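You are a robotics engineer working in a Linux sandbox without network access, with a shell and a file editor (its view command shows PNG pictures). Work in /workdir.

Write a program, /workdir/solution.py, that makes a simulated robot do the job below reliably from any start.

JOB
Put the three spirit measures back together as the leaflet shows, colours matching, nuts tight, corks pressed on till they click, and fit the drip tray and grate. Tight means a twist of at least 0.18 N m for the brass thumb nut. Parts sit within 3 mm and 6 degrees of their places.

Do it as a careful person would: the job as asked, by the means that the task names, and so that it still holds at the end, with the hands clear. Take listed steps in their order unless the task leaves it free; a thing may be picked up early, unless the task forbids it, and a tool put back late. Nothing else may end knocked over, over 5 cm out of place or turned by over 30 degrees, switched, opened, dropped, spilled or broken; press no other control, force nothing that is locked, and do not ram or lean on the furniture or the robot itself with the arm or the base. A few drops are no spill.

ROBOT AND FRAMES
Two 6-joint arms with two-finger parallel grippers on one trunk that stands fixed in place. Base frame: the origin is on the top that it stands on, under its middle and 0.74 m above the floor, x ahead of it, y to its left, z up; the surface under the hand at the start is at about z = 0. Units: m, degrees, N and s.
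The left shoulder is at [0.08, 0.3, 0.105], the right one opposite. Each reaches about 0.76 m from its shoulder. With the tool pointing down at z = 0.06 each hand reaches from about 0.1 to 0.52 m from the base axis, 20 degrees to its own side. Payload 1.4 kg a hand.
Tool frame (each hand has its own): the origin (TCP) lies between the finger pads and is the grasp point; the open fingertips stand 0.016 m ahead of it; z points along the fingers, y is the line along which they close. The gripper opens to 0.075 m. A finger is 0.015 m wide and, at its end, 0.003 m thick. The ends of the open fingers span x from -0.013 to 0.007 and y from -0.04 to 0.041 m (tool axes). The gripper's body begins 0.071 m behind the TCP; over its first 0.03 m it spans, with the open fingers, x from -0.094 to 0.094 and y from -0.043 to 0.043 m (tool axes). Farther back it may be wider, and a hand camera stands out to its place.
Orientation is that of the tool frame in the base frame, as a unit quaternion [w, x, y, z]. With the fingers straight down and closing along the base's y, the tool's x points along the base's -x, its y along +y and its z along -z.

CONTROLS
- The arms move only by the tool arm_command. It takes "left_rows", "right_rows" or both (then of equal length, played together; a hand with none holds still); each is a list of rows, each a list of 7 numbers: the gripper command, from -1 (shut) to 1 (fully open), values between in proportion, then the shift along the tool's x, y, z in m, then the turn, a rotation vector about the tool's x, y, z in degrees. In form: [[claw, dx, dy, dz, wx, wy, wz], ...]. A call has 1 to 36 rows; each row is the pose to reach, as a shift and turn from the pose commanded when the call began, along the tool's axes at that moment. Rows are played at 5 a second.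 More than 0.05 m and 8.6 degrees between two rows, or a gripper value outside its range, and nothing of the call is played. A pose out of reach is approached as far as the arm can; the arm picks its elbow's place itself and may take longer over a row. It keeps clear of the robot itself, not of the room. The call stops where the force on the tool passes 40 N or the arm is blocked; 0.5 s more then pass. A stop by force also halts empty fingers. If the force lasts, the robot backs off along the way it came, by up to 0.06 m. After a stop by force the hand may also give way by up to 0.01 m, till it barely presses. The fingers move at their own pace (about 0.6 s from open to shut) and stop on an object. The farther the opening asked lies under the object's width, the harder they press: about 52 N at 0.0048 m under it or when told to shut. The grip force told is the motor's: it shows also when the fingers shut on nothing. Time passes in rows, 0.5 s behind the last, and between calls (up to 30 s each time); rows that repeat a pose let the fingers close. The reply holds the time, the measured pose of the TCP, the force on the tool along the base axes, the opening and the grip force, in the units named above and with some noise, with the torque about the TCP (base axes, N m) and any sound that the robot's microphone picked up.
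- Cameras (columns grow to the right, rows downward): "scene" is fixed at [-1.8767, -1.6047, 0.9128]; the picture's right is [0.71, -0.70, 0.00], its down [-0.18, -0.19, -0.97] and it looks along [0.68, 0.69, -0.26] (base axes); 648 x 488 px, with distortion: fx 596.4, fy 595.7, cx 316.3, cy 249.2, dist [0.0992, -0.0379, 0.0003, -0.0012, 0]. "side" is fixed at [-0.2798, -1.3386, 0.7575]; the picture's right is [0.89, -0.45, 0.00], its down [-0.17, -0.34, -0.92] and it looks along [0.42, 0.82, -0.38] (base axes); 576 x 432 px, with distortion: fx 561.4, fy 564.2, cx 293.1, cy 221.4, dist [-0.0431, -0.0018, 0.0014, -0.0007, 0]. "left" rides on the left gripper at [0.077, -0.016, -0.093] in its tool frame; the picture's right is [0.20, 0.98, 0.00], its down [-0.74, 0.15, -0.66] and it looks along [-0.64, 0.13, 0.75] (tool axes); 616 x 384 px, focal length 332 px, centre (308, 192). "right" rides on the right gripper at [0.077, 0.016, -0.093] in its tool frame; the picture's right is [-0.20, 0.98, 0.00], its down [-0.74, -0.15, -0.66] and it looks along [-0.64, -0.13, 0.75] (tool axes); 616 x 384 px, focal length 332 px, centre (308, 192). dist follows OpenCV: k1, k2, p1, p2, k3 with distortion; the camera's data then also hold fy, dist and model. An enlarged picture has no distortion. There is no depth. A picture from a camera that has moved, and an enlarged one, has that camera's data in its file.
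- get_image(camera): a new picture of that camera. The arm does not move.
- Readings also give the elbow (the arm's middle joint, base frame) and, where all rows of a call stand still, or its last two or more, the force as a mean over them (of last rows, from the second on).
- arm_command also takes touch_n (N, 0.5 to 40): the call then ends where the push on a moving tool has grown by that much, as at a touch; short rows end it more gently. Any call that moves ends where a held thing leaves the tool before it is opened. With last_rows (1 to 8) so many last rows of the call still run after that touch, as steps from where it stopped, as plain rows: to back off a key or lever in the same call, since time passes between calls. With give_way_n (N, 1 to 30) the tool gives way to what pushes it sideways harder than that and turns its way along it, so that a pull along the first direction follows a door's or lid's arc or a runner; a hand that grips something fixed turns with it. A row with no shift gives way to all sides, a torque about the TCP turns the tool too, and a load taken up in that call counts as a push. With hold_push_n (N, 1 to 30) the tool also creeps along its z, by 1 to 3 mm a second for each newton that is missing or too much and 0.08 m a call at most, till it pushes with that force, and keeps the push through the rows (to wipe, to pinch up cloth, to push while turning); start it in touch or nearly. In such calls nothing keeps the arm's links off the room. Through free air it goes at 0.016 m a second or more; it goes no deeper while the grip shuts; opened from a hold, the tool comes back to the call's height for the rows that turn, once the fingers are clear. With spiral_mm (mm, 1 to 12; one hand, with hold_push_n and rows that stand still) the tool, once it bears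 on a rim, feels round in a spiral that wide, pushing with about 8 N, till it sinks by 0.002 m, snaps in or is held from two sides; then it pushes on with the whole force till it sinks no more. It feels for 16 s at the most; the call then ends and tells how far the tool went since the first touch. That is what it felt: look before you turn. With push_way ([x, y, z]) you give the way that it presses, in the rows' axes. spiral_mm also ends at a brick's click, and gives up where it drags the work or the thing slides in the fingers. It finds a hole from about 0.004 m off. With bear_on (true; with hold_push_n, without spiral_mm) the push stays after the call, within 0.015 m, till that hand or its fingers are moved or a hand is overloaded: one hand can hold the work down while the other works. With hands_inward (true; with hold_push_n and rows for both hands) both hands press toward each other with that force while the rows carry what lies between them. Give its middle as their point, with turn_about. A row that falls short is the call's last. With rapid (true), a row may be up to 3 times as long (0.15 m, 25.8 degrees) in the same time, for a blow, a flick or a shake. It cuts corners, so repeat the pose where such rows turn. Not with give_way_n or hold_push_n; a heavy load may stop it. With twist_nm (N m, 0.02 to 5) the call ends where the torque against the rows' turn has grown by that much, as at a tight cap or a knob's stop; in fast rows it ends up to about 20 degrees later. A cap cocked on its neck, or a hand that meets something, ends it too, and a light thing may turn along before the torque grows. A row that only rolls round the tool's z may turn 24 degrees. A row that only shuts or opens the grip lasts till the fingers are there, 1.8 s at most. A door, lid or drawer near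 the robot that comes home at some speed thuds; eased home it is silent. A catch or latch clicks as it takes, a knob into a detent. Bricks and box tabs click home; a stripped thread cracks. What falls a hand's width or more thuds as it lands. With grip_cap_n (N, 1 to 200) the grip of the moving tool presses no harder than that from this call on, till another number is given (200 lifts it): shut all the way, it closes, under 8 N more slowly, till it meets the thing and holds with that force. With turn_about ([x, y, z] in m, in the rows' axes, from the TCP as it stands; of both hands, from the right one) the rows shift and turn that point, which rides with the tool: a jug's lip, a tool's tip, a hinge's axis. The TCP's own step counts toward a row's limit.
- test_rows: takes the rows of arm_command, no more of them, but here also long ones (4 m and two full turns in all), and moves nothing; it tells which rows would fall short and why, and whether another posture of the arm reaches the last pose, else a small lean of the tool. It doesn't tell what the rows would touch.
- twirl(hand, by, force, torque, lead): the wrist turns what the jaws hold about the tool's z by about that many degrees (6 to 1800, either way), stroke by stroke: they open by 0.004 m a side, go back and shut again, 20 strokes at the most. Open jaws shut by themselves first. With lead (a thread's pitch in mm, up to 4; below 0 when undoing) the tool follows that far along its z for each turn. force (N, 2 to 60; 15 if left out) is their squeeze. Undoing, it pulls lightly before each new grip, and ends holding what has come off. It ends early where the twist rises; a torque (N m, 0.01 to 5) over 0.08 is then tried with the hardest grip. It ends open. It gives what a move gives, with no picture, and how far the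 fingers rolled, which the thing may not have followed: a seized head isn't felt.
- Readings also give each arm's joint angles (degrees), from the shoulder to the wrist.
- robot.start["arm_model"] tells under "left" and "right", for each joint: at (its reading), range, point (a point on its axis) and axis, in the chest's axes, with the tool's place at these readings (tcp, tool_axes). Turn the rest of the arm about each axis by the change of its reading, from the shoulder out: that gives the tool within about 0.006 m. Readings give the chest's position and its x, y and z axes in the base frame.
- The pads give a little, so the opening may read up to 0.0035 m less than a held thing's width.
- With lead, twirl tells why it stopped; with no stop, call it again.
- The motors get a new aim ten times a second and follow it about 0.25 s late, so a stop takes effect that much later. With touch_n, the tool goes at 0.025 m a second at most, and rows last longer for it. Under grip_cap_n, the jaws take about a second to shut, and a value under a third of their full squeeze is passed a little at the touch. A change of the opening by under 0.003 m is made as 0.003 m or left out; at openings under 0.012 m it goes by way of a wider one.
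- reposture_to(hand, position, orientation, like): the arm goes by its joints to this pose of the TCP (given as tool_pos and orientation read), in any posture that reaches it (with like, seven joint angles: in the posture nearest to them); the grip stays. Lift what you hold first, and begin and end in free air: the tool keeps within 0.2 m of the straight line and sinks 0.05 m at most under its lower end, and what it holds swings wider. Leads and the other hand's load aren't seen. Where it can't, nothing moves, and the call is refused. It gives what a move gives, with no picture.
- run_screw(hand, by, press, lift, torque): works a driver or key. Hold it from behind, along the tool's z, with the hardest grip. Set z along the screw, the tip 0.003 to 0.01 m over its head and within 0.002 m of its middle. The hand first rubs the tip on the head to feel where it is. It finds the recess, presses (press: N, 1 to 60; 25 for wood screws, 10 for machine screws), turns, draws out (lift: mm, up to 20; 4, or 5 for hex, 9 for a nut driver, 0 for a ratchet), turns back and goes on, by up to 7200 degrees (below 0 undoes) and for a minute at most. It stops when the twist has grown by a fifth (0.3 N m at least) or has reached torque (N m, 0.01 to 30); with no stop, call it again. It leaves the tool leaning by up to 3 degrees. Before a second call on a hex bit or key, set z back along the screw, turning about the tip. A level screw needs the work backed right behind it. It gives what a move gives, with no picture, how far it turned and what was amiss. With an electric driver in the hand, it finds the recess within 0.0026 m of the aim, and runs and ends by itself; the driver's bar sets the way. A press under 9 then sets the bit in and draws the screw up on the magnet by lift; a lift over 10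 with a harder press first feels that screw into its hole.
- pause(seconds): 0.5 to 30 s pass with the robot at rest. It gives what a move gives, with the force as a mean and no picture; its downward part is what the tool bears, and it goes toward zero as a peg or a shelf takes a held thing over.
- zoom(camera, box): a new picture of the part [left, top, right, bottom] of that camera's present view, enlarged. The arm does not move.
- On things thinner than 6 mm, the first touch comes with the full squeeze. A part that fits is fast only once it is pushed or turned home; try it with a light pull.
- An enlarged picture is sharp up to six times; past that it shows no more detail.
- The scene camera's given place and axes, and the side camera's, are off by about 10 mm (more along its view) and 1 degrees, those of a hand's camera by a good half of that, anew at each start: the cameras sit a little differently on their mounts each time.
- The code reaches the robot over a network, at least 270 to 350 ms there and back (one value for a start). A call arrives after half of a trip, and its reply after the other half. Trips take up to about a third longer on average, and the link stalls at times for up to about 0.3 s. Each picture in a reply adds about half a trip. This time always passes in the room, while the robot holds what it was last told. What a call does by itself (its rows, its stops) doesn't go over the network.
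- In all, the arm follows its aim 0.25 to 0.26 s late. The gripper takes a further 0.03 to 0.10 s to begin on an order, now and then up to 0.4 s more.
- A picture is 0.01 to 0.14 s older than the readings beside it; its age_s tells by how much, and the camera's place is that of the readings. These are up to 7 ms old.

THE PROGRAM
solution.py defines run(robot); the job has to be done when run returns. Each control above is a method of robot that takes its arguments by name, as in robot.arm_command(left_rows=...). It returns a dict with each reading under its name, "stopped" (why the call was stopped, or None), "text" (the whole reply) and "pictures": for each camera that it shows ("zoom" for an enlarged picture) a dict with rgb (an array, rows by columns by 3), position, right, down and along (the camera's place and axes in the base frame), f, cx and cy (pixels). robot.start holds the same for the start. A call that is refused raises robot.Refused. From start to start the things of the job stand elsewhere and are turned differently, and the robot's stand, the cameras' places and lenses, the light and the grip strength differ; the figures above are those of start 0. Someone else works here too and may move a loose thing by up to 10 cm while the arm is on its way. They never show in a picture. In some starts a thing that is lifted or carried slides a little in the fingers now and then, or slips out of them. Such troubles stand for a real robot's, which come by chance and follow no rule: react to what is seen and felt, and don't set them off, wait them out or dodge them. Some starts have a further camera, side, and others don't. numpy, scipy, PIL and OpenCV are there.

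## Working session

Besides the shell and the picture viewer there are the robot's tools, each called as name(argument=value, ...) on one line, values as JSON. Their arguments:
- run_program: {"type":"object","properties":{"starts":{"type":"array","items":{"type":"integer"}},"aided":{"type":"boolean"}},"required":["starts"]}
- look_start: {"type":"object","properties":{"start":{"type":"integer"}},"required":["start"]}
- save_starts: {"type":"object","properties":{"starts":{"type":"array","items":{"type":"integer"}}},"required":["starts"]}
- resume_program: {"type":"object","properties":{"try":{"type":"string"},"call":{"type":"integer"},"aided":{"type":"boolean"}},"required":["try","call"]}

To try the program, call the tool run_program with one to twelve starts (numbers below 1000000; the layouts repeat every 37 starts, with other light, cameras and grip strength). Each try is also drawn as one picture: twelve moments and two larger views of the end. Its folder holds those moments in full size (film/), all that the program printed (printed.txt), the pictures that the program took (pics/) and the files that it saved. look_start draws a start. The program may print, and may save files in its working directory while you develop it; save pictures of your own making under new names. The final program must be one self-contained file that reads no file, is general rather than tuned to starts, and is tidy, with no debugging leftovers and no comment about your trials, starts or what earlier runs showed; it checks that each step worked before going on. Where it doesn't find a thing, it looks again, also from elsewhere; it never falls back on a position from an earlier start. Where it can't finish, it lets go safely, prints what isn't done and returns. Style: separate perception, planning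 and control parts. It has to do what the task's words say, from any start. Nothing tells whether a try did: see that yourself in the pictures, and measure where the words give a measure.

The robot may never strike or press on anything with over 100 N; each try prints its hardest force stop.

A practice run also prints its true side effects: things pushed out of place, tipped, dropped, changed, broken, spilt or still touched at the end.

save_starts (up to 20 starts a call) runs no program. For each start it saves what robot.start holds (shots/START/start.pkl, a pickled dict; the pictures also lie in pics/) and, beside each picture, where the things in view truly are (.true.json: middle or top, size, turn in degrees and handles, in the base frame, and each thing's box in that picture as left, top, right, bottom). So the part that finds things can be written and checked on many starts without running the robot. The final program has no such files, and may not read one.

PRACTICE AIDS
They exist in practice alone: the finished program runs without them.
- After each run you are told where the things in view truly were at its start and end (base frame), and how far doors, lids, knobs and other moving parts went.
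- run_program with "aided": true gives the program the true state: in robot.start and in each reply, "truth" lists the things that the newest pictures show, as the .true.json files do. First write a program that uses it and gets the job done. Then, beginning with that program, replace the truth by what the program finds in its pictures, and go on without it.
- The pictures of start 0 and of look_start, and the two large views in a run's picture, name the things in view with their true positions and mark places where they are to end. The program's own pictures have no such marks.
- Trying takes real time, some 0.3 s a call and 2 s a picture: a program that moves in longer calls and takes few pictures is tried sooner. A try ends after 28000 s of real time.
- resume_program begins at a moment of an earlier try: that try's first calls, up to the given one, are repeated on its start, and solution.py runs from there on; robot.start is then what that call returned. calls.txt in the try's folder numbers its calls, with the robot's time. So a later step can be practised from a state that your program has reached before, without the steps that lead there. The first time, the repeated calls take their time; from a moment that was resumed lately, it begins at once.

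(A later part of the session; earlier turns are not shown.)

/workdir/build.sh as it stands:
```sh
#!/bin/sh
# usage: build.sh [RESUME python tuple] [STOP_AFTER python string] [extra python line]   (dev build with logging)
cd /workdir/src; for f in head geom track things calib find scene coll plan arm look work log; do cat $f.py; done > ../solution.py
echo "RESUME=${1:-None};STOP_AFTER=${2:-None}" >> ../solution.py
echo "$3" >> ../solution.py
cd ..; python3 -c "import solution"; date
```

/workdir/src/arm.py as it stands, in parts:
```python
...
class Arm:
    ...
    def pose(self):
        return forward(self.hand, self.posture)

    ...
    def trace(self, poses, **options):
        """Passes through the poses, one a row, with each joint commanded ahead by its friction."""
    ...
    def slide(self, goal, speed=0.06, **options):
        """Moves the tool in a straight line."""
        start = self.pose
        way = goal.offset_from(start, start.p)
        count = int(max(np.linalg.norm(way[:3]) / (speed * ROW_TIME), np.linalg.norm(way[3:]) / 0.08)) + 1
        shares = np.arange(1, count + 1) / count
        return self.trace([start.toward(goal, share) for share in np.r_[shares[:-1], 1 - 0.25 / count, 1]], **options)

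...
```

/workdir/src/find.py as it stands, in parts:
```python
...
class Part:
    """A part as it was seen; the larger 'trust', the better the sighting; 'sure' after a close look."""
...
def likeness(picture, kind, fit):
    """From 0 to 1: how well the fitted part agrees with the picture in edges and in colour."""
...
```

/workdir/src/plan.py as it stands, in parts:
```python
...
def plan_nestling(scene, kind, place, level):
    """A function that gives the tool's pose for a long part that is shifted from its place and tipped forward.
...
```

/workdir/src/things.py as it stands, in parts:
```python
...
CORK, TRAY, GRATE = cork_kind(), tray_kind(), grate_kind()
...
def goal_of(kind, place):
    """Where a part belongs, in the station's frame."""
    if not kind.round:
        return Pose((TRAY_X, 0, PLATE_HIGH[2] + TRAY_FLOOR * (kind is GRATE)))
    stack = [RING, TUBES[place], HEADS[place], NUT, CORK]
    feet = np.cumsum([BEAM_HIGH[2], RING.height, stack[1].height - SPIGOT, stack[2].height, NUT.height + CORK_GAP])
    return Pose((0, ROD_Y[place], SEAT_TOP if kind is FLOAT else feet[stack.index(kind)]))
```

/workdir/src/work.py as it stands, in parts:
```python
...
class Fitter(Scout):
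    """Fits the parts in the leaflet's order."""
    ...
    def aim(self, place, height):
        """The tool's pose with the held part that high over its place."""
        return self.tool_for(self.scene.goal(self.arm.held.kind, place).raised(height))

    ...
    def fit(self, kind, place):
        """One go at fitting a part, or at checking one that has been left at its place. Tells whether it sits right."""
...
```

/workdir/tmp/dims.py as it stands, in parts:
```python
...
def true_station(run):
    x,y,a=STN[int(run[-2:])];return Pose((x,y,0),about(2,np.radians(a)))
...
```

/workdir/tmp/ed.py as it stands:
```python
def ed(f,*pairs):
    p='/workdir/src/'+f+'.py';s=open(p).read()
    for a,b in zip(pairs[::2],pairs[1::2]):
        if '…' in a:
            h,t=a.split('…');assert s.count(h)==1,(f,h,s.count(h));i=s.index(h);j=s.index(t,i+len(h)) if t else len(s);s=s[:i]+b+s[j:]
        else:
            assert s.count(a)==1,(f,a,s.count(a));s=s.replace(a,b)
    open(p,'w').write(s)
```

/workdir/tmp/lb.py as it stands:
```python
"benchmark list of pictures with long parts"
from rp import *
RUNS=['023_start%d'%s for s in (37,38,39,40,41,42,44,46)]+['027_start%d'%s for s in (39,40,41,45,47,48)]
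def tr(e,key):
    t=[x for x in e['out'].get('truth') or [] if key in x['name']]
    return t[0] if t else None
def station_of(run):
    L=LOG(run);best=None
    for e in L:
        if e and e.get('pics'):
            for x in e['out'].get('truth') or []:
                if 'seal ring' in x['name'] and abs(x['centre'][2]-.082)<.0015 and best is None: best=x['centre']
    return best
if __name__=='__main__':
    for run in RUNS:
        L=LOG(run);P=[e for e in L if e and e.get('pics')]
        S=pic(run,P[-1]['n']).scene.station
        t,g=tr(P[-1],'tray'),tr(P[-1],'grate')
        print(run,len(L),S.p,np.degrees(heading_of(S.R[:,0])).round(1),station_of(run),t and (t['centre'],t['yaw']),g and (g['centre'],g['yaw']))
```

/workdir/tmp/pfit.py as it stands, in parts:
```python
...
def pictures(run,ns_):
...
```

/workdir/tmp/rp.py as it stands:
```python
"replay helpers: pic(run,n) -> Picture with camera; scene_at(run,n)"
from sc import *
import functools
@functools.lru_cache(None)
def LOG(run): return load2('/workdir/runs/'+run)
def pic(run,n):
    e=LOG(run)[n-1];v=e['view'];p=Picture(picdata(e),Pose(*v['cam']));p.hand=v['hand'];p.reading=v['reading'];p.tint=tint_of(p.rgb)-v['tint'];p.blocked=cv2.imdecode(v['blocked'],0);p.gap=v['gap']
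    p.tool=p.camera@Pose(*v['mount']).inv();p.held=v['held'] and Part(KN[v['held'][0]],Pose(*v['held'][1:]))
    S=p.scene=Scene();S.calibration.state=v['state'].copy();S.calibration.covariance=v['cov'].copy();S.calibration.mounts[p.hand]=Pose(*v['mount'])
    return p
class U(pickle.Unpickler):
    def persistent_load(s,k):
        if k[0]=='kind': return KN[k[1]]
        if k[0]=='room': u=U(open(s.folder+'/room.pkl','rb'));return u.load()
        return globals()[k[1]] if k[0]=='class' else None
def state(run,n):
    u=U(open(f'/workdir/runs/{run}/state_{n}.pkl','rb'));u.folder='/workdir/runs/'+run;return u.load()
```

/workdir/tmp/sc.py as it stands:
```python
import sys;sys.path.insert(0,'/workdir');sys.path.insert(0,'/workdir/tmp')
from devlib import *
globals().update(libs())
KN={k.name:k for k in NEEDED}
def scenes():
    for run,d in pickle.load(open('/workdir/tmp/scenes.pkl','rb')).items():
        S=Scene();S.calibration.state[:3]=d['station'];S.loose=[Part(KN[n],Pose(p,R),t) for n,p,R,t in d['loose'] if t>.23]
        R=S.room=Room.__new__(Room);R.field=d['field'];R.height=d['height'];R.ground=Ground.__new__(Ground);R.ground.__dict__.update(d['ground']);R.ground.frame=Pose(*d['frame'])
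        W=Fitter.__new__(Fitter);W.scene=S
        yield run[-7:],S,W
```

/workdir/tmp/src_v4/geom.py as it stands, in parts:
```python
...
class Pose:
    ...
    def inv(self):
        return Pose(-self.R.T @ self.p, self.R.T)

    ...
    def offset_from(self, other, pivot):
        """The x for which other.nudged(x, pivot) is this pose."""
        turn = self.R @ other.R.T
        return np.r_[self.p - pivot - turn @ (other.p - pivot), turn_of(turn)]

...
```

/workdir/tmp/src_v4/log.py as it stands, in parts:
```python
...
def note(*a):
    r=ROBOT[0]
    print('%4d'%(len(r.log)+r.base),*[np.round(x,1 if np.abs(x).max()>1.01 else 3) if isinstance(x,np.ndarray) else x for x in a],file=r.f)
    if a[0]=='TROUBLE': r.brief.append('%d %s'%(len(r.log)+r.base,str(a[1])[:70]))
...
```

```bash
cd /workdir/tmp; mv nt.py ntr.py; rm -rf __pycache__/nt.*; python3 ntr.py 028_start39 028_start45 028_start47 2>&1 | grep -v "gripped" | tail -200 | cut -c1-130
```

```text
===== 028_start45
 115 move tray left cost 1.43 lean 38.0 None
 128 TROUBLE the tray does not show in the fingers
 138 move tray left cost 1.38 lean 23.0 None
154     true [-16.2   8.    6.8] yaw 0.0 tilt 2 bel [-11.6   4.9   2.8] tilt 3.7 n=[-1.  -3.5]
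162     true [-6.2  6.  11.8] yaw -2.0 tilt 2 bel [-5.5  3.4 13.2] tilt 2.0 n=[1.6 1.2]
 166 enter 4.1 [ 0.115 -0.509 -0.372] [ 0.119 -0.096  0.099]
 168   landed 2.7 [ 1.  -1.  10.3]
 169   nestled [ 1.5 -2.4  3.4] [-3.3  3.5  3. ]
170     true [ 0.8 -1.   3.8] yaw 0.0 tilt 1 bel [ 1.2 -2.2  4.2] tilt 1.0 n=[-1.  -0.1]
 170   seated [ 1.2 -2.1  4.1] [2.4 4.8 1. ]
172     true [-0.2  4.   3.8] yaw 0.0 tilt 1 bel [-0.1  1.6  5.7] tilt 0.6 n=[ 0.3 -0.5]
 175 enter 4.1 [-0.242  0.026 -0.738] [0.079 0.095 0.121]
 177   landed -0.5 [-0.8  1.   5. ]
 178   nestled [ 1.2 -1.8  3.5] [-3.   1.8  4.2]
179     true [ 1.8 -1.   4.8] yaw 0.0 tilt 2 bel [ 1.4 -2.2  5.6] tilt 1.8 n=[-1.5  1. ]
 179   seated [ 1.4 -2.1  5.5] [2.5 8.2 1.8]
184     true [-0.2  5.   2.8] yaw 0.0 tilt 2 bel [-0.4  3.9  5.7] tilt 0.6 n=[-0.4 -0.5]
 191 enter 4.1 [-0.3  0.9 -1.2] [0.314 0.203 0.089]
 193   landed 1.5 [-1.   1.7  5.9]
 194   nestled [ 1.1 -1.5  2.2] [-1.5  2.5  0.6]
195     true [-0.2 -2.   1.8] yaw 0.0 tilt 1 
 196   seated [ 0.3 -1.7  2.6] [1.7 5.9 1.7]
 220 retake tray left 1.61 45.0
232     true [-1.2 -2.   7.8] yaw 0.0 tilt 1 
 232 TROUBLE the tray does not show in the fingers
 253 retake tray right 1.69 30.0
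267     true [-1.2 -1.   0.8] yaw 0.0 tilt 4 
 267 TROUBLE the tray does not show in the fingers
 288 retake tray right 2.07 30.0
302     true [-1.2 -1.   0.8] yaw 0.0 tilt 2 bel [-3.5 -0.2  5.6] tilt 1.6 n=[-0.6 -1.5]
304     true [-1.2 -1.  -0.2] yaw 0.0 tilt 2 bel [-2.6  0.2  4.7] tilt 1.0 n=[-1.   0.1]
 310 enter 4.1 [-0.2 -0.6 -2.8] [-0.256  0.284 -0.089]
 312   landed 3.8 [-3.3 -0.9 16.8]
 313   nestled [ 1.2 -1.1  3.9] [-3.8  2.   3.7]
314     true [-1.2 -1.  -0.2] yaw 0.0 tilt 1 
 314   seated [ 0.6 -1.8 -0.2] [1.9 3.6 2. ]
 337 retake tray left 2.01 23.0
353     true [-1.2  2.   4.8] yaw 0.0 tilt 1 bel [-1.9 -1.1  4.9] tilt 1.1 n=[ 0.6 -0.9]
355     true [-1.2  6.   5.8] yaw 0.0 tilt 1 bel [-0.3  4.   5.5] tilt 0.8 n=[ 0.4 -0.7]
 361 enter 4.1 [ 0.991 -0.617  0.937] [-0.246 -0.145  0.05 ]
 363   landed 2.2 [-0.4 -0.2  6.1]
 364   nestled [ 0.6 -1.9 -0. ] [-3.2  2.4 -0.2]
365     true [-0.2  0.  -0.2] yaw 0.0 tilt 0 
 365   seated [ 0.2 -3.3  0.4] [3.3 1.2 0.7]
 387 move grate right cost 0.81 lean 23.0 None
404     true [-12.2  -3.   19.4] yaw 1.0 tilt 0 bel [-12.1  -2.3  19.1] tilt 0.8 n=[0.7 0.5]
411     true [-0.2 -2.  18.4] yaw 0.0 tilt 0 bel [ 0.1 -1.4 18. ] tilt 0.3 n=[0.1 0.2]
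 417 enter 14.2 [0.47  0.561 0.335] [ 0.26  -0.279 -0.117]
420     true [-1.2 -3.   8.4] yaw 0.0 tilt 0 bel [-0.8 -1.6  8.5] tilt 0.1 n=[-0.1  0.1]
 426 enter 4.2 [0.601 0.875 0.503] [ 0.147 -0.054 -0.108]
 428   landed -0.5 [-0.4  0.1  9.3]
 429   nestled [ 2.9  2.  -0.1] [-2.9  0.   1.9]
430     true [1.8 1.  1.4] yaw 0.0 tilt 1 
 430   seated [1.8 1.2 0.3] [2.1 0.6 0.3]
===== 028_start47
  69 move tray left cost 1.38 lean 23.0 None
86     true [-16.2   7.    6.8] yaw 0.0 tilt 1 bel [-14.8   5.    6.6] tilt 2.7 n=[-0.  -2.7]
92     true [-4.2  4.   7.8] yaw -1.0 tilt 1 bel [-3.   2.5  7.8] tilt 0.5 n=[ 0.4 -0.2]
  98 enter 4.1 [ 0.6  0.4 -1.9] [0.172 0.115 0.117]
 100   landed 2.9 [-0.4  0.2  8.5]
 101   nestled [ 2.1 -1.3  3.6] [-3.5  4.5  1.7]
102     true [1.8 0.  4.8] yaw -1.0 tilt 2 bel [ 2.5 -1.3  4.6] tilt 1.3 n=[-1.3 -0.2]
 102   seated [ 2.6 -1.3  4.5] [2.9 5.5 1.3]
104     true [-1.2  4.   4.8] yaw 0.0 tilt 0 bel [-0.7  2.7  6.2] tilt 0.8 n=[ 0.3 -0.8]
 110 enter 4.1 [ 0.4 -1.2  2.2] [-0.289 -0.018  0.005]
 112   landed 3.6 [-1.6  3.1  7.5]
 113   nestled [ 1.  -0.8  4.7] [-2.5  2.   1.7]
114     true [0.8 0.  4.8] yaw 0.0 tilt 1 bel [ 1.6 -0.3  4.1] tilt 1.4 n=[-1.3 -0.6]
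 114   seated [ 1.7 -0.2  4. ] [1.7 5.7 1.4]
118     true [-1.2  3.   5.8] yaw 0.0 tilt 1 bel [-1.4 -0.7  4.5] tilt 1.0 n=[ 0.3 -1. ]
 125 enter 4.1 [-0.6  0.4  1.4] [-0.112 -0.035 -0.223]
 127   landed 1.7 [ 1.1 -2.1  8.6]
 128   nestled [ 0.9 -2.4  2.9] [-2.1  1.2  1.6]
129     true [0.8 1.  3.8] yaw -1.0 tilt 1 bel [1.8 0.4 5.7] tilt 0.9 n=[-0.9  0.3]
 130   seated [1.8 0.5 5.6] [1.8 6.5 0.9]
132     true [-1.2  4.   3.8] yaw 1.0 tilt 2 bel [-0.7  2.3  6.5] tilt 0.5 n=[-0.1 -0.5]
 139 enter 4.1 [ 0.  -1.2 -1.5] [-0.063 -0.025 -0.162]
 141   landed 1.2 [0.5 0.1 5.8]
 142   nestled [ 1.6 -2.4  2.4] [-1.8  0.6  2.3]
143     true [-0.2 -3.   1.8] yaw 0.0 tilt 1 
 144   seated [ 1.4 -4.1 -1.4] [4.4 0.2 1. ]
 168 retake tray left 1.59 45.0
179     true [-1.2 -3.   5.8] yaw 0.0 tilt 1 
 179 TROUBLE the tray does not show in the fingers
 200 retake tray left 1.59 45.0
211     true [-1.2  2.   4.8] yaw 1.0 tilt 0 bel [-3.5  3.   5.4] tilt 1.0 n=[ 0.2 -1. ]
213     true [-0.2  2.   4.8] yaw 0.0 tilt 1 bel [-0.6  4.1  6.1] tilt 1.1 n=[ 1.  -0.3]
 219 enter 4.1 [-0.9  0.8 -1.5] [0.37  0.17  0.113]
 221   landed 1.2 [-2.9  6.7  9. ]
 222   nestled [2.8 1.5 3.2] [-3.2  5.3  4.1]
223     true [ 3.8 -1.   3.8] yaw 0.0 tilt 3 bel [ 4.2 -7.1  4.6] tilt 2.5 n=[-2.4  0.7]
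 223   seated [ 4.4 -7.   4.7] [8.2 7.2 2.5]
225     true [-1.2  8.   2.8] yaw 0.0 tilt 2 bel [-3.   4.8  3.9] tilt 1.4 n=[ 0.9 -1.1]
 231 enter 4.1 [ 1.7 -3.5  3. ] [-0.773 -0.503  0.03 ]
 233   landed 0.5 [-2.2  3.2  3.5]
 234   nestled [ 2.2 -4.6  3.3] [-2.2  2.   2. ]
235     true [ 3.8 -2.   4.8] yaw 0.0 tilt 2 bel [ 4.5 -0.5  4.4] tilt 1.1 n=[-1.  -0.2]
 235   seated [ 4.5 -0.5  4.4] [4.6 5.3 1. ]
239     true [-0.2  1.   3.8] yaw 0.0 tilt 0 bel [-0.5  1.7  5.1] tilt 0.4 n=[ 0.2 -0.3]
 246 enter 4.1 [ 0.556 -0.361  0.438] [-0.064 -0.181 -0.   ]
 248   landed 0.3 [-1.8  5.8  6.9]
 249   nestled [2.4 0.3 2.7] [-3.8  4.3  3. ]
250     true [ 2.8 -1.   3.8] yaw 0.0 tilt 3 bel [ 4.1 -0.9  3.7] tilt 2.9 n=[-2.9 -0.2]
 251   seated [ 4.2 -0.9  3.7] [4.3 5.4 2.8]
253     true [-1.2  4.   2.8] yaw 0.0 tilt 1 bel [-1.1  4.7  4. ] tilt 1.5 n=[ 1.2 -1. ]
 258 enter 4.1 [-0.158  0.401 -0.831] [0.076 0.011 0.019]
 260   landed 0.3 [-0.5  5.4  7.8]
 261   nestled [ 2.3 -0.1  3.2] [-2.3  2.5  4.2]
262     true [ 2.8 -1.   3.8] yaw 0.0 tilt 3 
 263   seated [ 4.2 -1.7  3.5] [4.5 6.2 2.5]
 283 retake tray right 1.62 38.0
293     true [ 4.8 -2.  10.8] yaw 0.0 tilt 1 
 293 TROUBLE the tray does not show in the fingers
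 314 retake tray right 2.08 8.0
325     true [ 2.8 -3.  11.8] yaw 0.0 tilt 1 bel [ 1.2 -1.1 11.2] tilt 1.4 n=[0.5 1.4]
327     true [ 0.8 -4.   9.8] yaw 0.0 tilt 1 bel [ 1.2 -2.2  7.8] tilt 0.4 n=[0.1 0.4]
 333 enter 4.1 [-0.774  0.335 -0.279] [0.042 0.034 0.184]
 335   landed 1.0 [-1.9 -1.2 12.4]
 336   nestled [2.8 0.8 1.2] [-4.1 -0.3  3.3]
337     true [ 2.8 -1.   3.8] yaw 0.0 tilt 2 
 337   seated [ 4.3 -2.4  1.2] [4.9 7.3 3.2]
 360 retake tray right 2.19 8.0
372     true [ 2.8 -1.  10.8] yaw 0.0 tilt 1 bel [ 4.9  2.4 14.5] tilt 2.6 n=[ 2.6 -0.1]
374     true [-2.2 -3.   5.8] yaw 0.0 tilt 3 bel [ 0.2 -3.5  6.7] tilt 1.1 n=[-0.9 -0.7]
 380 enter 4.1 [ 0.562  0.727 -0.309] [ 0.161  0.04  -0.06 ]
 382   landed 0.6 [-1.3 -0.1  7.7]
 383   nestled [3.9 0.2 2.3] [-3.4 -2.9  4.4]
384     true [0.8 1.  3.8] yaw -2.0 tilt 5 bel [3.2 0.6 4.4] tilt 1.5 n=[-1.4  0.4]
 384   seated [3.1 0.6 4.4] [3.2 5.7 1.5]
386     true [-3.2 -1.   6.8] yaw -1.0 tilt 2 bel [-0.6  0.4  8.5] tilt 1.7 n=[1.7 0.3]
 392 enter 4.1 [ 0.263 -0.186  0.102] [-0.095  0.026 -0.191]
 394   landed 1.6 [-3.2  1.9 11.9]
 395   nestled [3.7 2.5 3.4] [-1.7 -1.7  1.4]
396     true [1.8 1.  3.8] yaw -2.0 tilt 5 
 396   seated [ 4.  -0.6  2.8] [4.  5.2 3.4]
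 419 retake tray right 2.16 -8.0
433     true [-1.2 -1.   6.8] yaw -1.0 tilt 0 bel [-5.3 -1.5  7.4] tilt 0.6 n=[0.6 0. ]
435     true [ 2.8 -1.   6.8] yaw 0.0 tilt 1 bel [0.9 0.7 8.4] tilt 0.5 n=[-0.   0.5]
 441 enter 4.1 [-1.  -0.3 -1. ] [0.047 0.089 0.062]
 443   landed -0.2 [-3.  -2.4 11.5]
 444   nestled [-0.564 -0.463  0.331] [-4.   0.2  6.5]
445     true [ 0.8  0.  -0.2] yaw 0.0 tilt 0 
 445   seated [0.1 0.8 1.5] [0.8 2.3 0.4]
 468 retake tray left 2.32 15.0
478     true [-1.2  1.   4.8] yaw 0.0 tilt 1 bel [-2.5 -0.7  4.2] tilt 1.6 n=[ 0.3 -1.6]
480     true [-0.2  4.   5.8] yaw 0.0 tilt 1 bel [0.4 2.7 5.1] tilt 1.1 n=[ 0.5 -0.9]
 486 enter 4.1 [ 0.334 -0.4    0.758] [-0.072  0.032 -0.017]
 488   landed 2.1 [ 1.  -2.4  7.5]
 489   nestled [ 0.7 -0.7  2.7] [-3.6  3.9  1.9]
490     true [0.8 1.  3.8] yaw 0.0 tilt 1 
 490   seated [ 1.9 -1.   2.6] [2.2 4.6 1.4]
 509 retake tray right 2.52 30.0
519     true [-0.2  0.   8.8] yaw -1.0 tilt 2 bel [-2.   1.3  9.7] tilt 0.7 n=[0.5 0.5]
521     true [ 0.8 -3.   6.8] yaw 0.0 tilt 2 bel [ 0.2 -0.6 11.1] tilt 3.5 n=[ 0.9 -3.4]
 527 enter 4.1 [0.706 0.328 0.462] [ 0.194 -0.309 -0.094]
 529   landed -0.4 [-1.9 -2.2 10.4]
 530   nestled [4.1 1.2 1.4] [-3.6  0.3  5.1]
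531     true [4.8 0.  3.8] yaw 0.0 tilt 4 bel [1.9 2.4 9.9] tilt 5.4 n=[-2.8 -4.6]
 531   seated [2.3 2.2 9.8] [ 3.1 19.8  5.3]
533     true [-5.2 -5.   3.8] yaw -4.0 tilt 3 bel [-6.3 -3.1  7.9] tilt 2.0 n=[ 2.  -0.1]
 539 enter 4.1 [-4.1 -2.7 -1.5] [-0.118  0.945 -0.002]
 541   landed 5.1 [-3.8 -3.6 18.6]
 542   nestled [-0.6 -0.2  3.6] [-6.8 -0.3 -0.7]
543     true [-1.2  0.   1.8] yaw 0.0 tilt 1 
 543   seated [ 1.7 -1.8  2.1] [2.4 5.6 1.8]
 560 move grate right cost 0.84 lean 23.0 None
577     true [-12.2  -3.   19.4] yaw 0.0 tilt 1 bel [-11.6  -2.   17.6] tilt 0.6 n=[0.3 0.6]
584     true [-2.2 -1.  20.4] yaw 0.0 tilt 1 bel [-1.9 -0.3 18.3] tilt 0.7 n=[0.7 0.1]
 590 enter 14.2 [0.5 0.4 1.3] [ 0.188 -0.224  0.015]
593     true [-2.2 -2.   9.4] yaw 0.0 tilt 1 bel [-0.4 -1.4  8. ] tilt 0.2 n=[ 0.1 -0. ]
 599 enter 4.2 [ 0.19  -0.224 -0.97 ] [-0.221  0.188 -0.159]
 601   landed -1.1 [0.6 0.1 7.4]
 602   nestled [ 1.9  2.1 -0.8] [-3.5 -0.8  2.4]
603     true [0.8 0.  0.4] yaw 0.0 tilt 1 
 603   seated [ 1.8  1.4 -1.3] [2.3 0.8 1.1]
 626 retake grate right 1.8 23.0
638     true [-1.2  0.   8.4] yaw 0.0 tilt 1 bel [0.8 0.6 8. ] tilt 0.8 n=[ 0.7 -0.3]
640     true [-1.2 -2.  10.4] yaw -1.0 tilt 1 bel [-0.8 -0.9  8.7] tilt 0.5 n=[-0.3  0.4]
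 646 enter 4.2 [0.2 0.5 2.2] [ 0.306 -0.276  0.169]
 648   landed -1.4 [-0.3 -0.6  7.7]
 649   nestled [ 1.2  1.8 -1.3] [-3.8 -0.4  2.7]
650     true [-0.2  1.   0.4] yaw -1.0 tilt 0 
 650   seated [ 0.6  2.4 -1.7] [ 2.5 -0.3  0.7]
 673 retake grate left 2.06 23.0
688     true [-0.2  4.   4.4] yaw 0.0 tilt 1 bel [-2.4  5.2  3.6] tilt 1.1 n=[ 0.6 -0.9]
690     true [ 2.8  0.  11.4] yaw 0.0 tilt 1 bel [1.3 0.8 9.3] tilt 0.7 n=[ 0.4 -0.5]
 696 enter 4.2 [-0.6  0.8  1.6] [ 0.044 -0.118  0.12 ]
 698   landed -1.7 [ 1.8 -1.4  6.3]
 699   nestled [ 0.5 -1.8 -0.3] [-2.1  3.   1.7]
700     true [-0.2 -4.   2.4] yaw -1.0 tilt 1 
 700   seated [-0.7 -4.6  0.8] [4.7 2.1 0.7]
 719 retake grate left 1.83 30.0
735     true [-0.2 -1.   9.4] yaw 0.0 tilt 1 bel [-2.1 -3.6  9. ] tilt 1.0 n=[ 0.8 -0.6]
737     true [-0.2  5.   5.4] yaw 0.0 tilt 0 bel [-0.4  3.6  4.9] tilt 0.7 n=[ 0.5 -0.5]
 743 enter 4.2 [ 1.4 -2.5  4.9] [-0.99  -0.651  0.156]
 745   landed -1.7 [-0.4 -2.4  5.4]
 746   nestled [-1.1 -2.7 -1.6] [-4.4  4.2 -0.1]
747     true [-1.2 -1.   0.4] yaw 0.0 tilt 0 
 747   seated [-0.  -2.7 -0.9] [ 2.7 -0.5  0.9]
```

```bash
cd /workdir/tmp; cat > t1.py <<'E'
from rp import *
from dims import true_station,tr
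for run,rng in (('028_start47',range(91,116)),('028_start47',range(243,264))):
    L=LOG(run);ST=true_station(run)
    for n in rng:
        e=L[n-1];t=tr(e,'tray');o=e['out']
        c=ST.inv()@np.array(t['centre'])-goal_of(TRAY,'front')@TRAY.middle if t else None
        print(n,e['name'],t and (c*1000).round(1),t and (t['yaw'],t['tilt']),o.get('left_tool_pos'),o.get('left_contact_force'),o.get('left_wrist_torque'))
print(t)
E
python3 t1.py
```

```text
91 arm_command [-4.2  4.   7.8] (-91.0, 1) [0.2539, -0.0684, 0.0353] [0.5, -1.6, -0.8] [0.11, -0.01, 0.04]
92 zoom [-4.2  4.   7.8] (-91.0, 1) None None None
93 arm_command [-1.2  3.   4.8] (-90.0, 1) [0.2562, -0.0693, 0.0328] [-1.6, 3.4, -0.7] [0.05, 0.01, 0.02]
94 arm_command [0.8 1.  5.8] (-90.0, 1) [0.2577, -0.0717, 0.0334] [0.6, -2.0, -0.3] [0.08, 0.08, 0.01]
95 arm_command [0.8 1.  5.8] (-90.0, 1) [0.2574, -0.0718, 0.0334] [0.8, -3.0, -0.6] [0.09, 0.03, -0.04]
96 arm_command [0.8 1.  5.8] (-90.0, 1) [0.2567, -0.0721, 0.0331] [-0.6, 1.1, -0.6] [0.06, 0.03, -0.02]
97 arm_command [0.8 1.  5.8] (-90.0, 1) [0.2572, -0.0718, 0.0333] [0.7, -1.5, -0.1] [0.03, 0.02, -0.01]
98 arm_command [-0.2  1.   5.8] (-90.0, 1) [0.2572, -0.071, 0.0329] [0.5, -1.4, -0.9] [0.09, -0.02, 0.03]
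99 arm_command [3.8 3.  3.8] (-90.0, 5) [0.2579, -0.0702, 0.0312] [2.1, -2.9, -0.3] [0.11, 0.06, -0.03]
100 arm_command [4.8 3.  3.8] (-89.0, 6) [0.2593, -0.0696, 0.0299] [-0.4, 0.2, 8.5] [0.33, 0.04, 0.01]
101 arm_command [1.8 0.  4.8] (-91.0, 2) [0.2587, -0.0727, 0.0304] [-3.5, 4.5, 1.7] [0.01, -0.17, -0.03]
102 zoom [1.8 0.  4.8] (-91.0, 2) None None None
103 arm_command [-1.2  4.   4.8] (-90.0, 0) [0.256, -0.0687, 0.0343] [0.4, -1.2, -2.5] [0.03, -0.06, 0.01]
104 zoom [-1.2  4.   4.8] (-90.0, 0) None None None
105 arm_command [-1.2  3.   4.8] (-90.0, 1) [0.2544, -0.0698, 0.0334] [2.0, -4.6, -0.5] [0.18, 0.0, -0.01]
106 arm_command [-0.2  3.   4.8] (-90.0, 1) [0.2548, -0.0705, 0.0335] [-0.3, 0.7, -0.7] [0.03, 0.0, -0.03]
107 arm_command [-0.2  0.   5.8] (-90.0, 1) [0.257, -0.0724, 0.0331] [-1.4, 0.0, -1.0] [0.05, -0.02, 0.01]
108 arm_command [-1.2  2.   6.8] (-90.0, 1) [0.2558, -0.0708, 0.0344] [1.5, -3.1, -1.4] [0.1, 0.03, 0.01]
109 arm_command [-0.2  2.   6.8] (-90.0, 1) [0.2557, -0.0711, 0.0344] [-1.1, 2.3, -2.3] [0.04, 0.02, 0.02]
110 arm_command [ 0.8 -1.   9.8] (-90.0, 1) [0.2572, -0.073, 0.0368] [-1.2, 1.3, -1.7] [0.06, 0.02, 0.0]
111 arm_command [5.8 2.  3.8] (-89.0, 5) [0.2592, -0.0719, 0.0317] [1.7, -2.3, 0.3] [0.04, 0.04, -0.04]
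112 arm_command [5.8 1.  3.8] (-89.0, 6) [0.2588, -0.0725, 0.0303] [-1.6, 3.1, 7.5] [0.33, 0.03, 0.03]
113 arm_command [0.8 0.  4.8] (-90.0, 1) [0.2577, -0.0725, 0.0314] [-2.5, 2.0, 1.7] [0.09, -0.15, 0.01]
114 zoom [0.8 0.  4.8] (-90.0, 1) None None None
115 arm_command [-2.2  3.   5.8] (-90.0, 1) [0.255, -0.0697, 0.0353] [0.9, -1.1, -1.8] [0.05, 0.01, -0.01]
243 arm_command [0.8 1.  4.8] (-90.0, 0) [0.2562, -0.0686, 0.0319] [-0.2, -0.3, -2.1] [0.06, 0.05, 0.01]
244 arm_command [ 2.8 -2.   8.8] (-90.0, 1) [0.2579, -0.0719, 0.0334] [0.0, 1.0, -0.4] [0.09, 0.09, -0.02]
245 arm_command [ 1.8 -1.   6.8] (-90.0, 0) [0.2578, -0.0698, 0.0319] [0.2, 1.1, -1.4] [0.0, 0.0, 0.05]
246 arm_command [ 1.8 -1.   6.8] (-90.0, 0) [0.2577, -0.0699, 0.032] [0.1, 0.4, -1.3] [0.08, 0.02, 0.02]
247 arm_command [ 6.8 -1.   4.8] (-89.0, 6) [0.2593, -0.0707, 0.0296] [1.8, -1.7, 0.1] [-0.11, 0.11, 0.0]
248 arm_command [ 6.8 -1.   1.8] (-89.0, 6) [0.261, -0.07, 0.0244] [-1.8, 5.8, 6.9] [-0.35, 0.02, -0.1]
249 arm_command [ 2.8 -1.   3.8] (-90.0, 3) [0.2598, -0.0695, 0.0271] [-3.8, 4.3, 3.0] [0.13, -0.27, 0.04]
250 zoom [ 2.8 -1.   3.8] (-90.0, 3) None None None
251 zoom [ 2.8 -1.   3.8] (-90.0, 3) None None None
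252 arm_command [-1.2  4.   2.8] (-90.0, 1) [0.2557, -0.0648, 0.0308] [-3.1, 2.1, -2.6] [0.02, -0.09, -0.03]
253 zoom [-1.2  4.   2.8] (-90.0, 1) None None None
254 zoom [-1.2  4.   2.8] (-90.0, 1) None None None
255 arm_command [0.8 3.  2.8] (-90.0, 1) [0.2548, -0.0666, 0.0304] [2.4, -2.2, -0.8] [0.13, 0.04, -0.01]
256 arm_command [0.8 3.  2.8] (-90.0, 1) [0.2548, -0.0669, 0.0303] [0.0, 0.6, -0.1] [0.09, 0.02, 0.0]
257 arm_command [0.8 1.  4.8] (-90.0, 0) [0.2556, -0.0692, 0.0309] [0.2, -0.4, -0.6] [0.11, 0.04, -0.06]
258 arm_command [0.8 1.  4.8] (-90.0, 0) [0.2561, -0.069, 0.031] [1.6, -0.3, -1.4] [0.06, 0.0, 0.01]
259 arm_command [5.8 0.  4.8] (-89.0, 6) [0.2582, -0.07, 0.0299] [2.1, -2.1, -0.6] [-0.03, 0.01, -0.02]
260 arm_command [ 6.8 -1.   1.8] (-89.0, 6) [0.2602, -0.0702, 0.0246] [-0.5, 5.4, 7.8] [-0.15, 0.05, -0.15]
261 arm_command [ 2.8 -1.   3.8] (-90.0, 3) [0.259, -0.0698, 0.0279] [-2.3, 2.5, 4.2] [0.16, -0.19, -0.02]
262 zoom [ 2.8 -1.   3.8] (-90.0, 3) None None None
263 zoom [ 2.8 -1.   3.8] (-90.0, 3) None None None
{'name': 'black drip tray', 'centre': [0.278, -0.151, 0.018], 'size': [0.22, 0.055, 0.017], 'yaw': -90.0, 'tilt': 3, 'foot_top_z': [0.008, 0.028]}
```

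```bash
cd /workdir/tmp; cp -r ../src src_v5; cat > e.py <<'E'
from ed import ed
ed('coll',"links += [((wrist + swing) / 2, 0.038), (swing + axes[3] @ (0, 0, 0.055), 0.036)]",
"links += [((wrist + swing) / 2, 0.038)] + [(swing + axes[3] @ (0, 0, z), 0.036) for z in (0.035, 0.069)]")
ed('find',"""    if not kind.round:
        lengthwise = fit.pose.R[:, 1]
        return fit.support * min(1.0, 0.0007 ** 2 * lengthwise @ fit.information[:3, :3] @ lengthwise)
""","""    if not kind.round:
        return fit.support
""",
"""    return Part(kind, fit.pose, likeness(pictures[0], kind, fit))""",
"""    lengthwise = fit.pose.R[:, 1]
    ends_shown = min(1.0, 0.0007 ** 2 * lengthwise @ fit.information[:3, :3] @ lengthwise)
    return Part(kind, fit.pose, likeness(pictures[0], kind, fit) * ends_shown)""")
E
python3 e.py; cat a.py; cat > exp1.py <<'E'
def nestle(self, place):
    arm, kind = self.arm, self.arm.held.kind
    tool = plan_nestling(self.scene, kind, place, self.aim(place, 0))
    across, along = (0.006, 0.01)
    arm.slide(tool(across, 0, 0.006, 1), 0.03)
    arm.slide(tool(across, 0, -0.007, 1), 0.02)
    up = arm.pose.p[2] - tool(across, 0, 0, 1).p[2] - 0.004
    note('  landed', round((up + 0.004) * 1000, 1), arm.force)
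    way = np.array([(across, aside, up, 1) for aside in (0, along, 0, -along, 0)]
                   + [(0,0,up,1),(-across, 0, up, 1),(-across, 0, up, .5), (-across, 0, up, 0), (0, 0, up, 0)])
    for a, b in zip(way, way[1:]):
        arm.trace([tool(*step) for step in np.linspace(a, b, 5)[1:]])
        t=[t for t in arm.reply['truth'] if kind.name in t['name']]
        z=tool(0,0,0,0);note('   seg',b*1000,arm.pose.offset_from(z,z.p)*np.repeat((1000,57.3),3),arm.force,t and (t[0]['centre'],t[0]['yaw'],t[0]['tilt'],t[0]['foot_top_z']))
    raise SystemExit
Fitter.nestle=nestle
E
cd ..; ls runs/028_start47/*.pkl; ./build.sh "('028_start47',$(ls runs/028_start47/state_*.pkl | sed 's/.*state_//;s/.pkl//' | sort -n | head -1))" None "STEPS[:]=STEPS[-2:];exec(open('/workdir/tmp/exp1.py').read())"
```

```text
from sc import *
import time
only=sys.argv[1:]
for run,S,W in scenes():
    out=[];t0=time.time()
    for kind,c in [(k,c) for k in (RING,FLOAT,TUBES,HEADS,NUT,CORK) for c in COLOURS]+[(TRAY,'front'),(GRATE,'front')]:
        kind=kind[c] if isinstance(kind,dict) else kind
        ps=sorted([p for p in S.loose if p.kind is kind],key=lambda p:np.linalg.norm(p.middle-S.station.p))
        if ps:
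            if not only or kind.name.split()[-1] in only:
                m=plan_move(S,ps[0],c,{h:[] for h in HANDS})
                out.append(kind.name.split()[-1]+(':NONE%s'%ps[0].middle[:2].round(2) if m is None else ':%s%.1f/%d%s'%(m.hand[0],m.cost,round(np.degrees(lean_of(m.grasp))),'R' if m.relay else '')))
            S.loose.remove(ps[0])
        S.fitted.append((kind,c))
    print(run,S.calibration.state[:3].round(2),'%.0fs'%(time.time()-t0),' '.join(out))
runs/028_start47/log.pkl
runs/028_start47/room.pkl
runs/028_start47/state_557.pkl
runs/028_start47/state_66.pkl
runs/028_start47/state_761.pkl
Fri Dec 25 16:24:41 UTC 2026
```

resume_program(try="028_start47", call=66, aided=true)

```text
start 47: the program ran to its end; ended at 223 s after 45 calls; force stops 0; side effects: bank tray is still touched; picture: runs/029_start47/film.png
truly, at the start (base frame, m): orange seal ring middle [0.288, 0.065, 0.004], turned 20.0 degrees; blue float middle [0.262, 0.144, 0.009], turned -177.0 degrees; red-banded sight tube middle [0.456, 0.072, 0.028], turned -45.0 degrees; red measure head middle [0.386, -0.535, 0.01], turned -177.0 degrees; orange seal ring middle [0.203, 0.093, 0.004], turned -67.0 degrees; blue float middle [0.504, 0.293, 0.009], turned -47.0 degrees; green-banded sight tube middle [0.129, -0.035, 0.035], turned 174.0 degrees; green measure head middle [0.179, -0.11, 0.01], turned -63.0 degrees; orange seal ring middle [0.388, 0.072, 0.004], turned 177.0 degrees; yellow-banded sight tube middle [0.223, 0.233, 0.045], turned -46.0 degrees; yellow measure head middle [0.302, -0.326, 0.01], turned -38.0 degrees; black drip tray middle [0.455, 0.2, 0.009], turned 0.0 degrees; steel drip grate middle [0.461, -0.337, 0.013], turned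 -116.0 degrees; brass thumb nut middle [0.239, -0.325, 0.006], turned -25.0 degrees; bottle cork middle [0.188, -0.424, 0.012], turned -73.0 degrees; bottle cork middle [0.469, -0.131, 0.012], turned -155.0 degrees
truly, at the end (base frame, m): orange seal ring middle [0.288, 0.065, 0.004], turned 20.0 degrees; blue float middle [0.262, 0.144, 0.009], turned -177.0 degrees; red-banded sight tube middle [0.456, 0.072, 0.028], turned -45.0 degrees; red measure head middle [0.386, -0.535, 0.01], turned -177.0 degrees; orange seal ring middle [0.203, 0.093, 0.004], turned -67.0 degrees; blue float middle [0.504, 0.293, 0.009], turned -47.0 degrees; green-banded sight tube middle [0.129, -0.035, 0.035], turned 174.0 degrees; green measure head middle [0.179, -0.11, 0.01], turned -63.0 degrees; yellow-banded sight tube middle [0.223, 0.233, 0.045], turned -46.0 degrees; yellow measure head middle [0.302, -0.326, 0.01], turned -38.0 degrees; black drip tray middle [0.276, -0.15, 0.019], turned -90.0 degrees; steel drip grate middle [0.461, -0.337, 0.013], turned -116.0 degrees; brass thumb nut middle [0.239, -0.325, 0.006], turned -25.0 degrees; bottle cork middle [0.188, -0.424, 0.012], turned -73.0 degrees; brass thumb nut middle [0.175, -0.237, 0.006], turned -11.0 degrees; brass thumb nut middle [0.308, -0.492, 0.006], turned -15.0 degrees
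t=223 calls=45
```

```bash
cd /workdir; grep -v "station " runs/029_start47/notes.txt | cut -c1-200
```

```text
  69 inspect tray -> tray [0.457 0.196 0.006] [0. 0. 1.] 0.77
  69 move tray left cost 1.38 lean 23.0 None
  72 take tray left [ 7.2 -1.5 -1.1] 0.69
  82 gripped 0.0022 50.0 [0.  0.6 4. ]
  84   held tray [-2.9  0.2 -3. ] [0.1 1.1 0.1] 0.58 152 gap 0.0022
  84 bring 0.9
  86   held tray [-2.5  0.1 -4. ] [ 0.221 -0.201  0.476] 0.63 147 gap 0.0022
  88   held tray [-1.6  0.1 -3.5] [-0.4  1.7 -0. ] 0.58 155 gap 0.0022
  92 under [-1.6  3.3 -3.3]
  94   held tray [-1.4 -0.  -4.1] [-0.3  1.4 -0. ] 0.58 155 gap 0.0022
 100 enter 4.1 [ 0.2 -0.5 -1.3] [ 0.097 -0.01   0.201]
 102   landed 3.2 [-0.1  0.   8.3]
 103    seg [   6.    10.    -0.8 1000. ] [ 3.7  5.3  4.7 -1.2 -5.9  1. ] [ 0.7 -3.6  1.8] ([0.28, -0.143, 0.021], -90.0, 6, [0.009, 0.032])
 104    seg [   6.     0.    -0.8 1000. ] [ 2.8  1.9  3.9  0.1 -5.8  0.9] [-1.7  4.   1.9] ([0.281, -0.145, 0.018], -89.0, 6, [0.005, 0.032])
 105    seg [   6.   -10.    -0.8 1000. ] [ 3.7 -4.2  2.6  0.8 -5.9  1. ] [-1.4  8.3  1.2] ([0.283, -0.151, 0.017], -89.0, 6, [0.005, 0.03])
 106    seg [   6.     0.    -0.8 1000. ] [ 5.3 -1.7  2.  -0.4 -6.3  0.8] [ 2.9 -4.8  0.6] ([0.282, -0.15, 0.018], -90.0, 6, [0.005, 0.032])
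 107    seg [   0.     0.    -0.8 1000. ] [ 0.4 -1.6  1.8 -0.6 -6.2 -0. ] [ 2.8 -2.2  0.5] ([0.278, -0.149, 0.019], -90.0, 6, [0.005, 0.032])
 108    seg [  -6.     0.    -0.8 1000. ] [-2.6 -1.2  1.9 -0.7 -6.8 -0.6] [ 3.3 -2.6 -0.3] ([0.275, -0.149, 0.019], -91.0, 7, [0.005, 0.032])
 109    seg [ -6.    0.   -0.8 500. ] [-0.3 -0.7  1.8 -0.1 -4.6 -0.5] [-2.2  2.7  1.2] ([0.275, -0.149, 0.017], -91.0, 5, [0.005, 0.029])
 110    seg [-6.   0.  -0.8  0. ] [-0.1 -0.8  3.4 -0.2 -2.  -0.5] [-2.6  3.9  1. ] ([0.275, -0.149, 0.018], -91.0, 3, [0.007, 0.03])
 111    seg [ 0.     0.    -0.836  0.   ] [ 0.8 -1.4  4.5 -0.3 -0.7 -0. ] [-0.7 -0.5  2.9] ([0.276, -0.15, 0.019], -90.0, 2, [0.008, 0.03])
```

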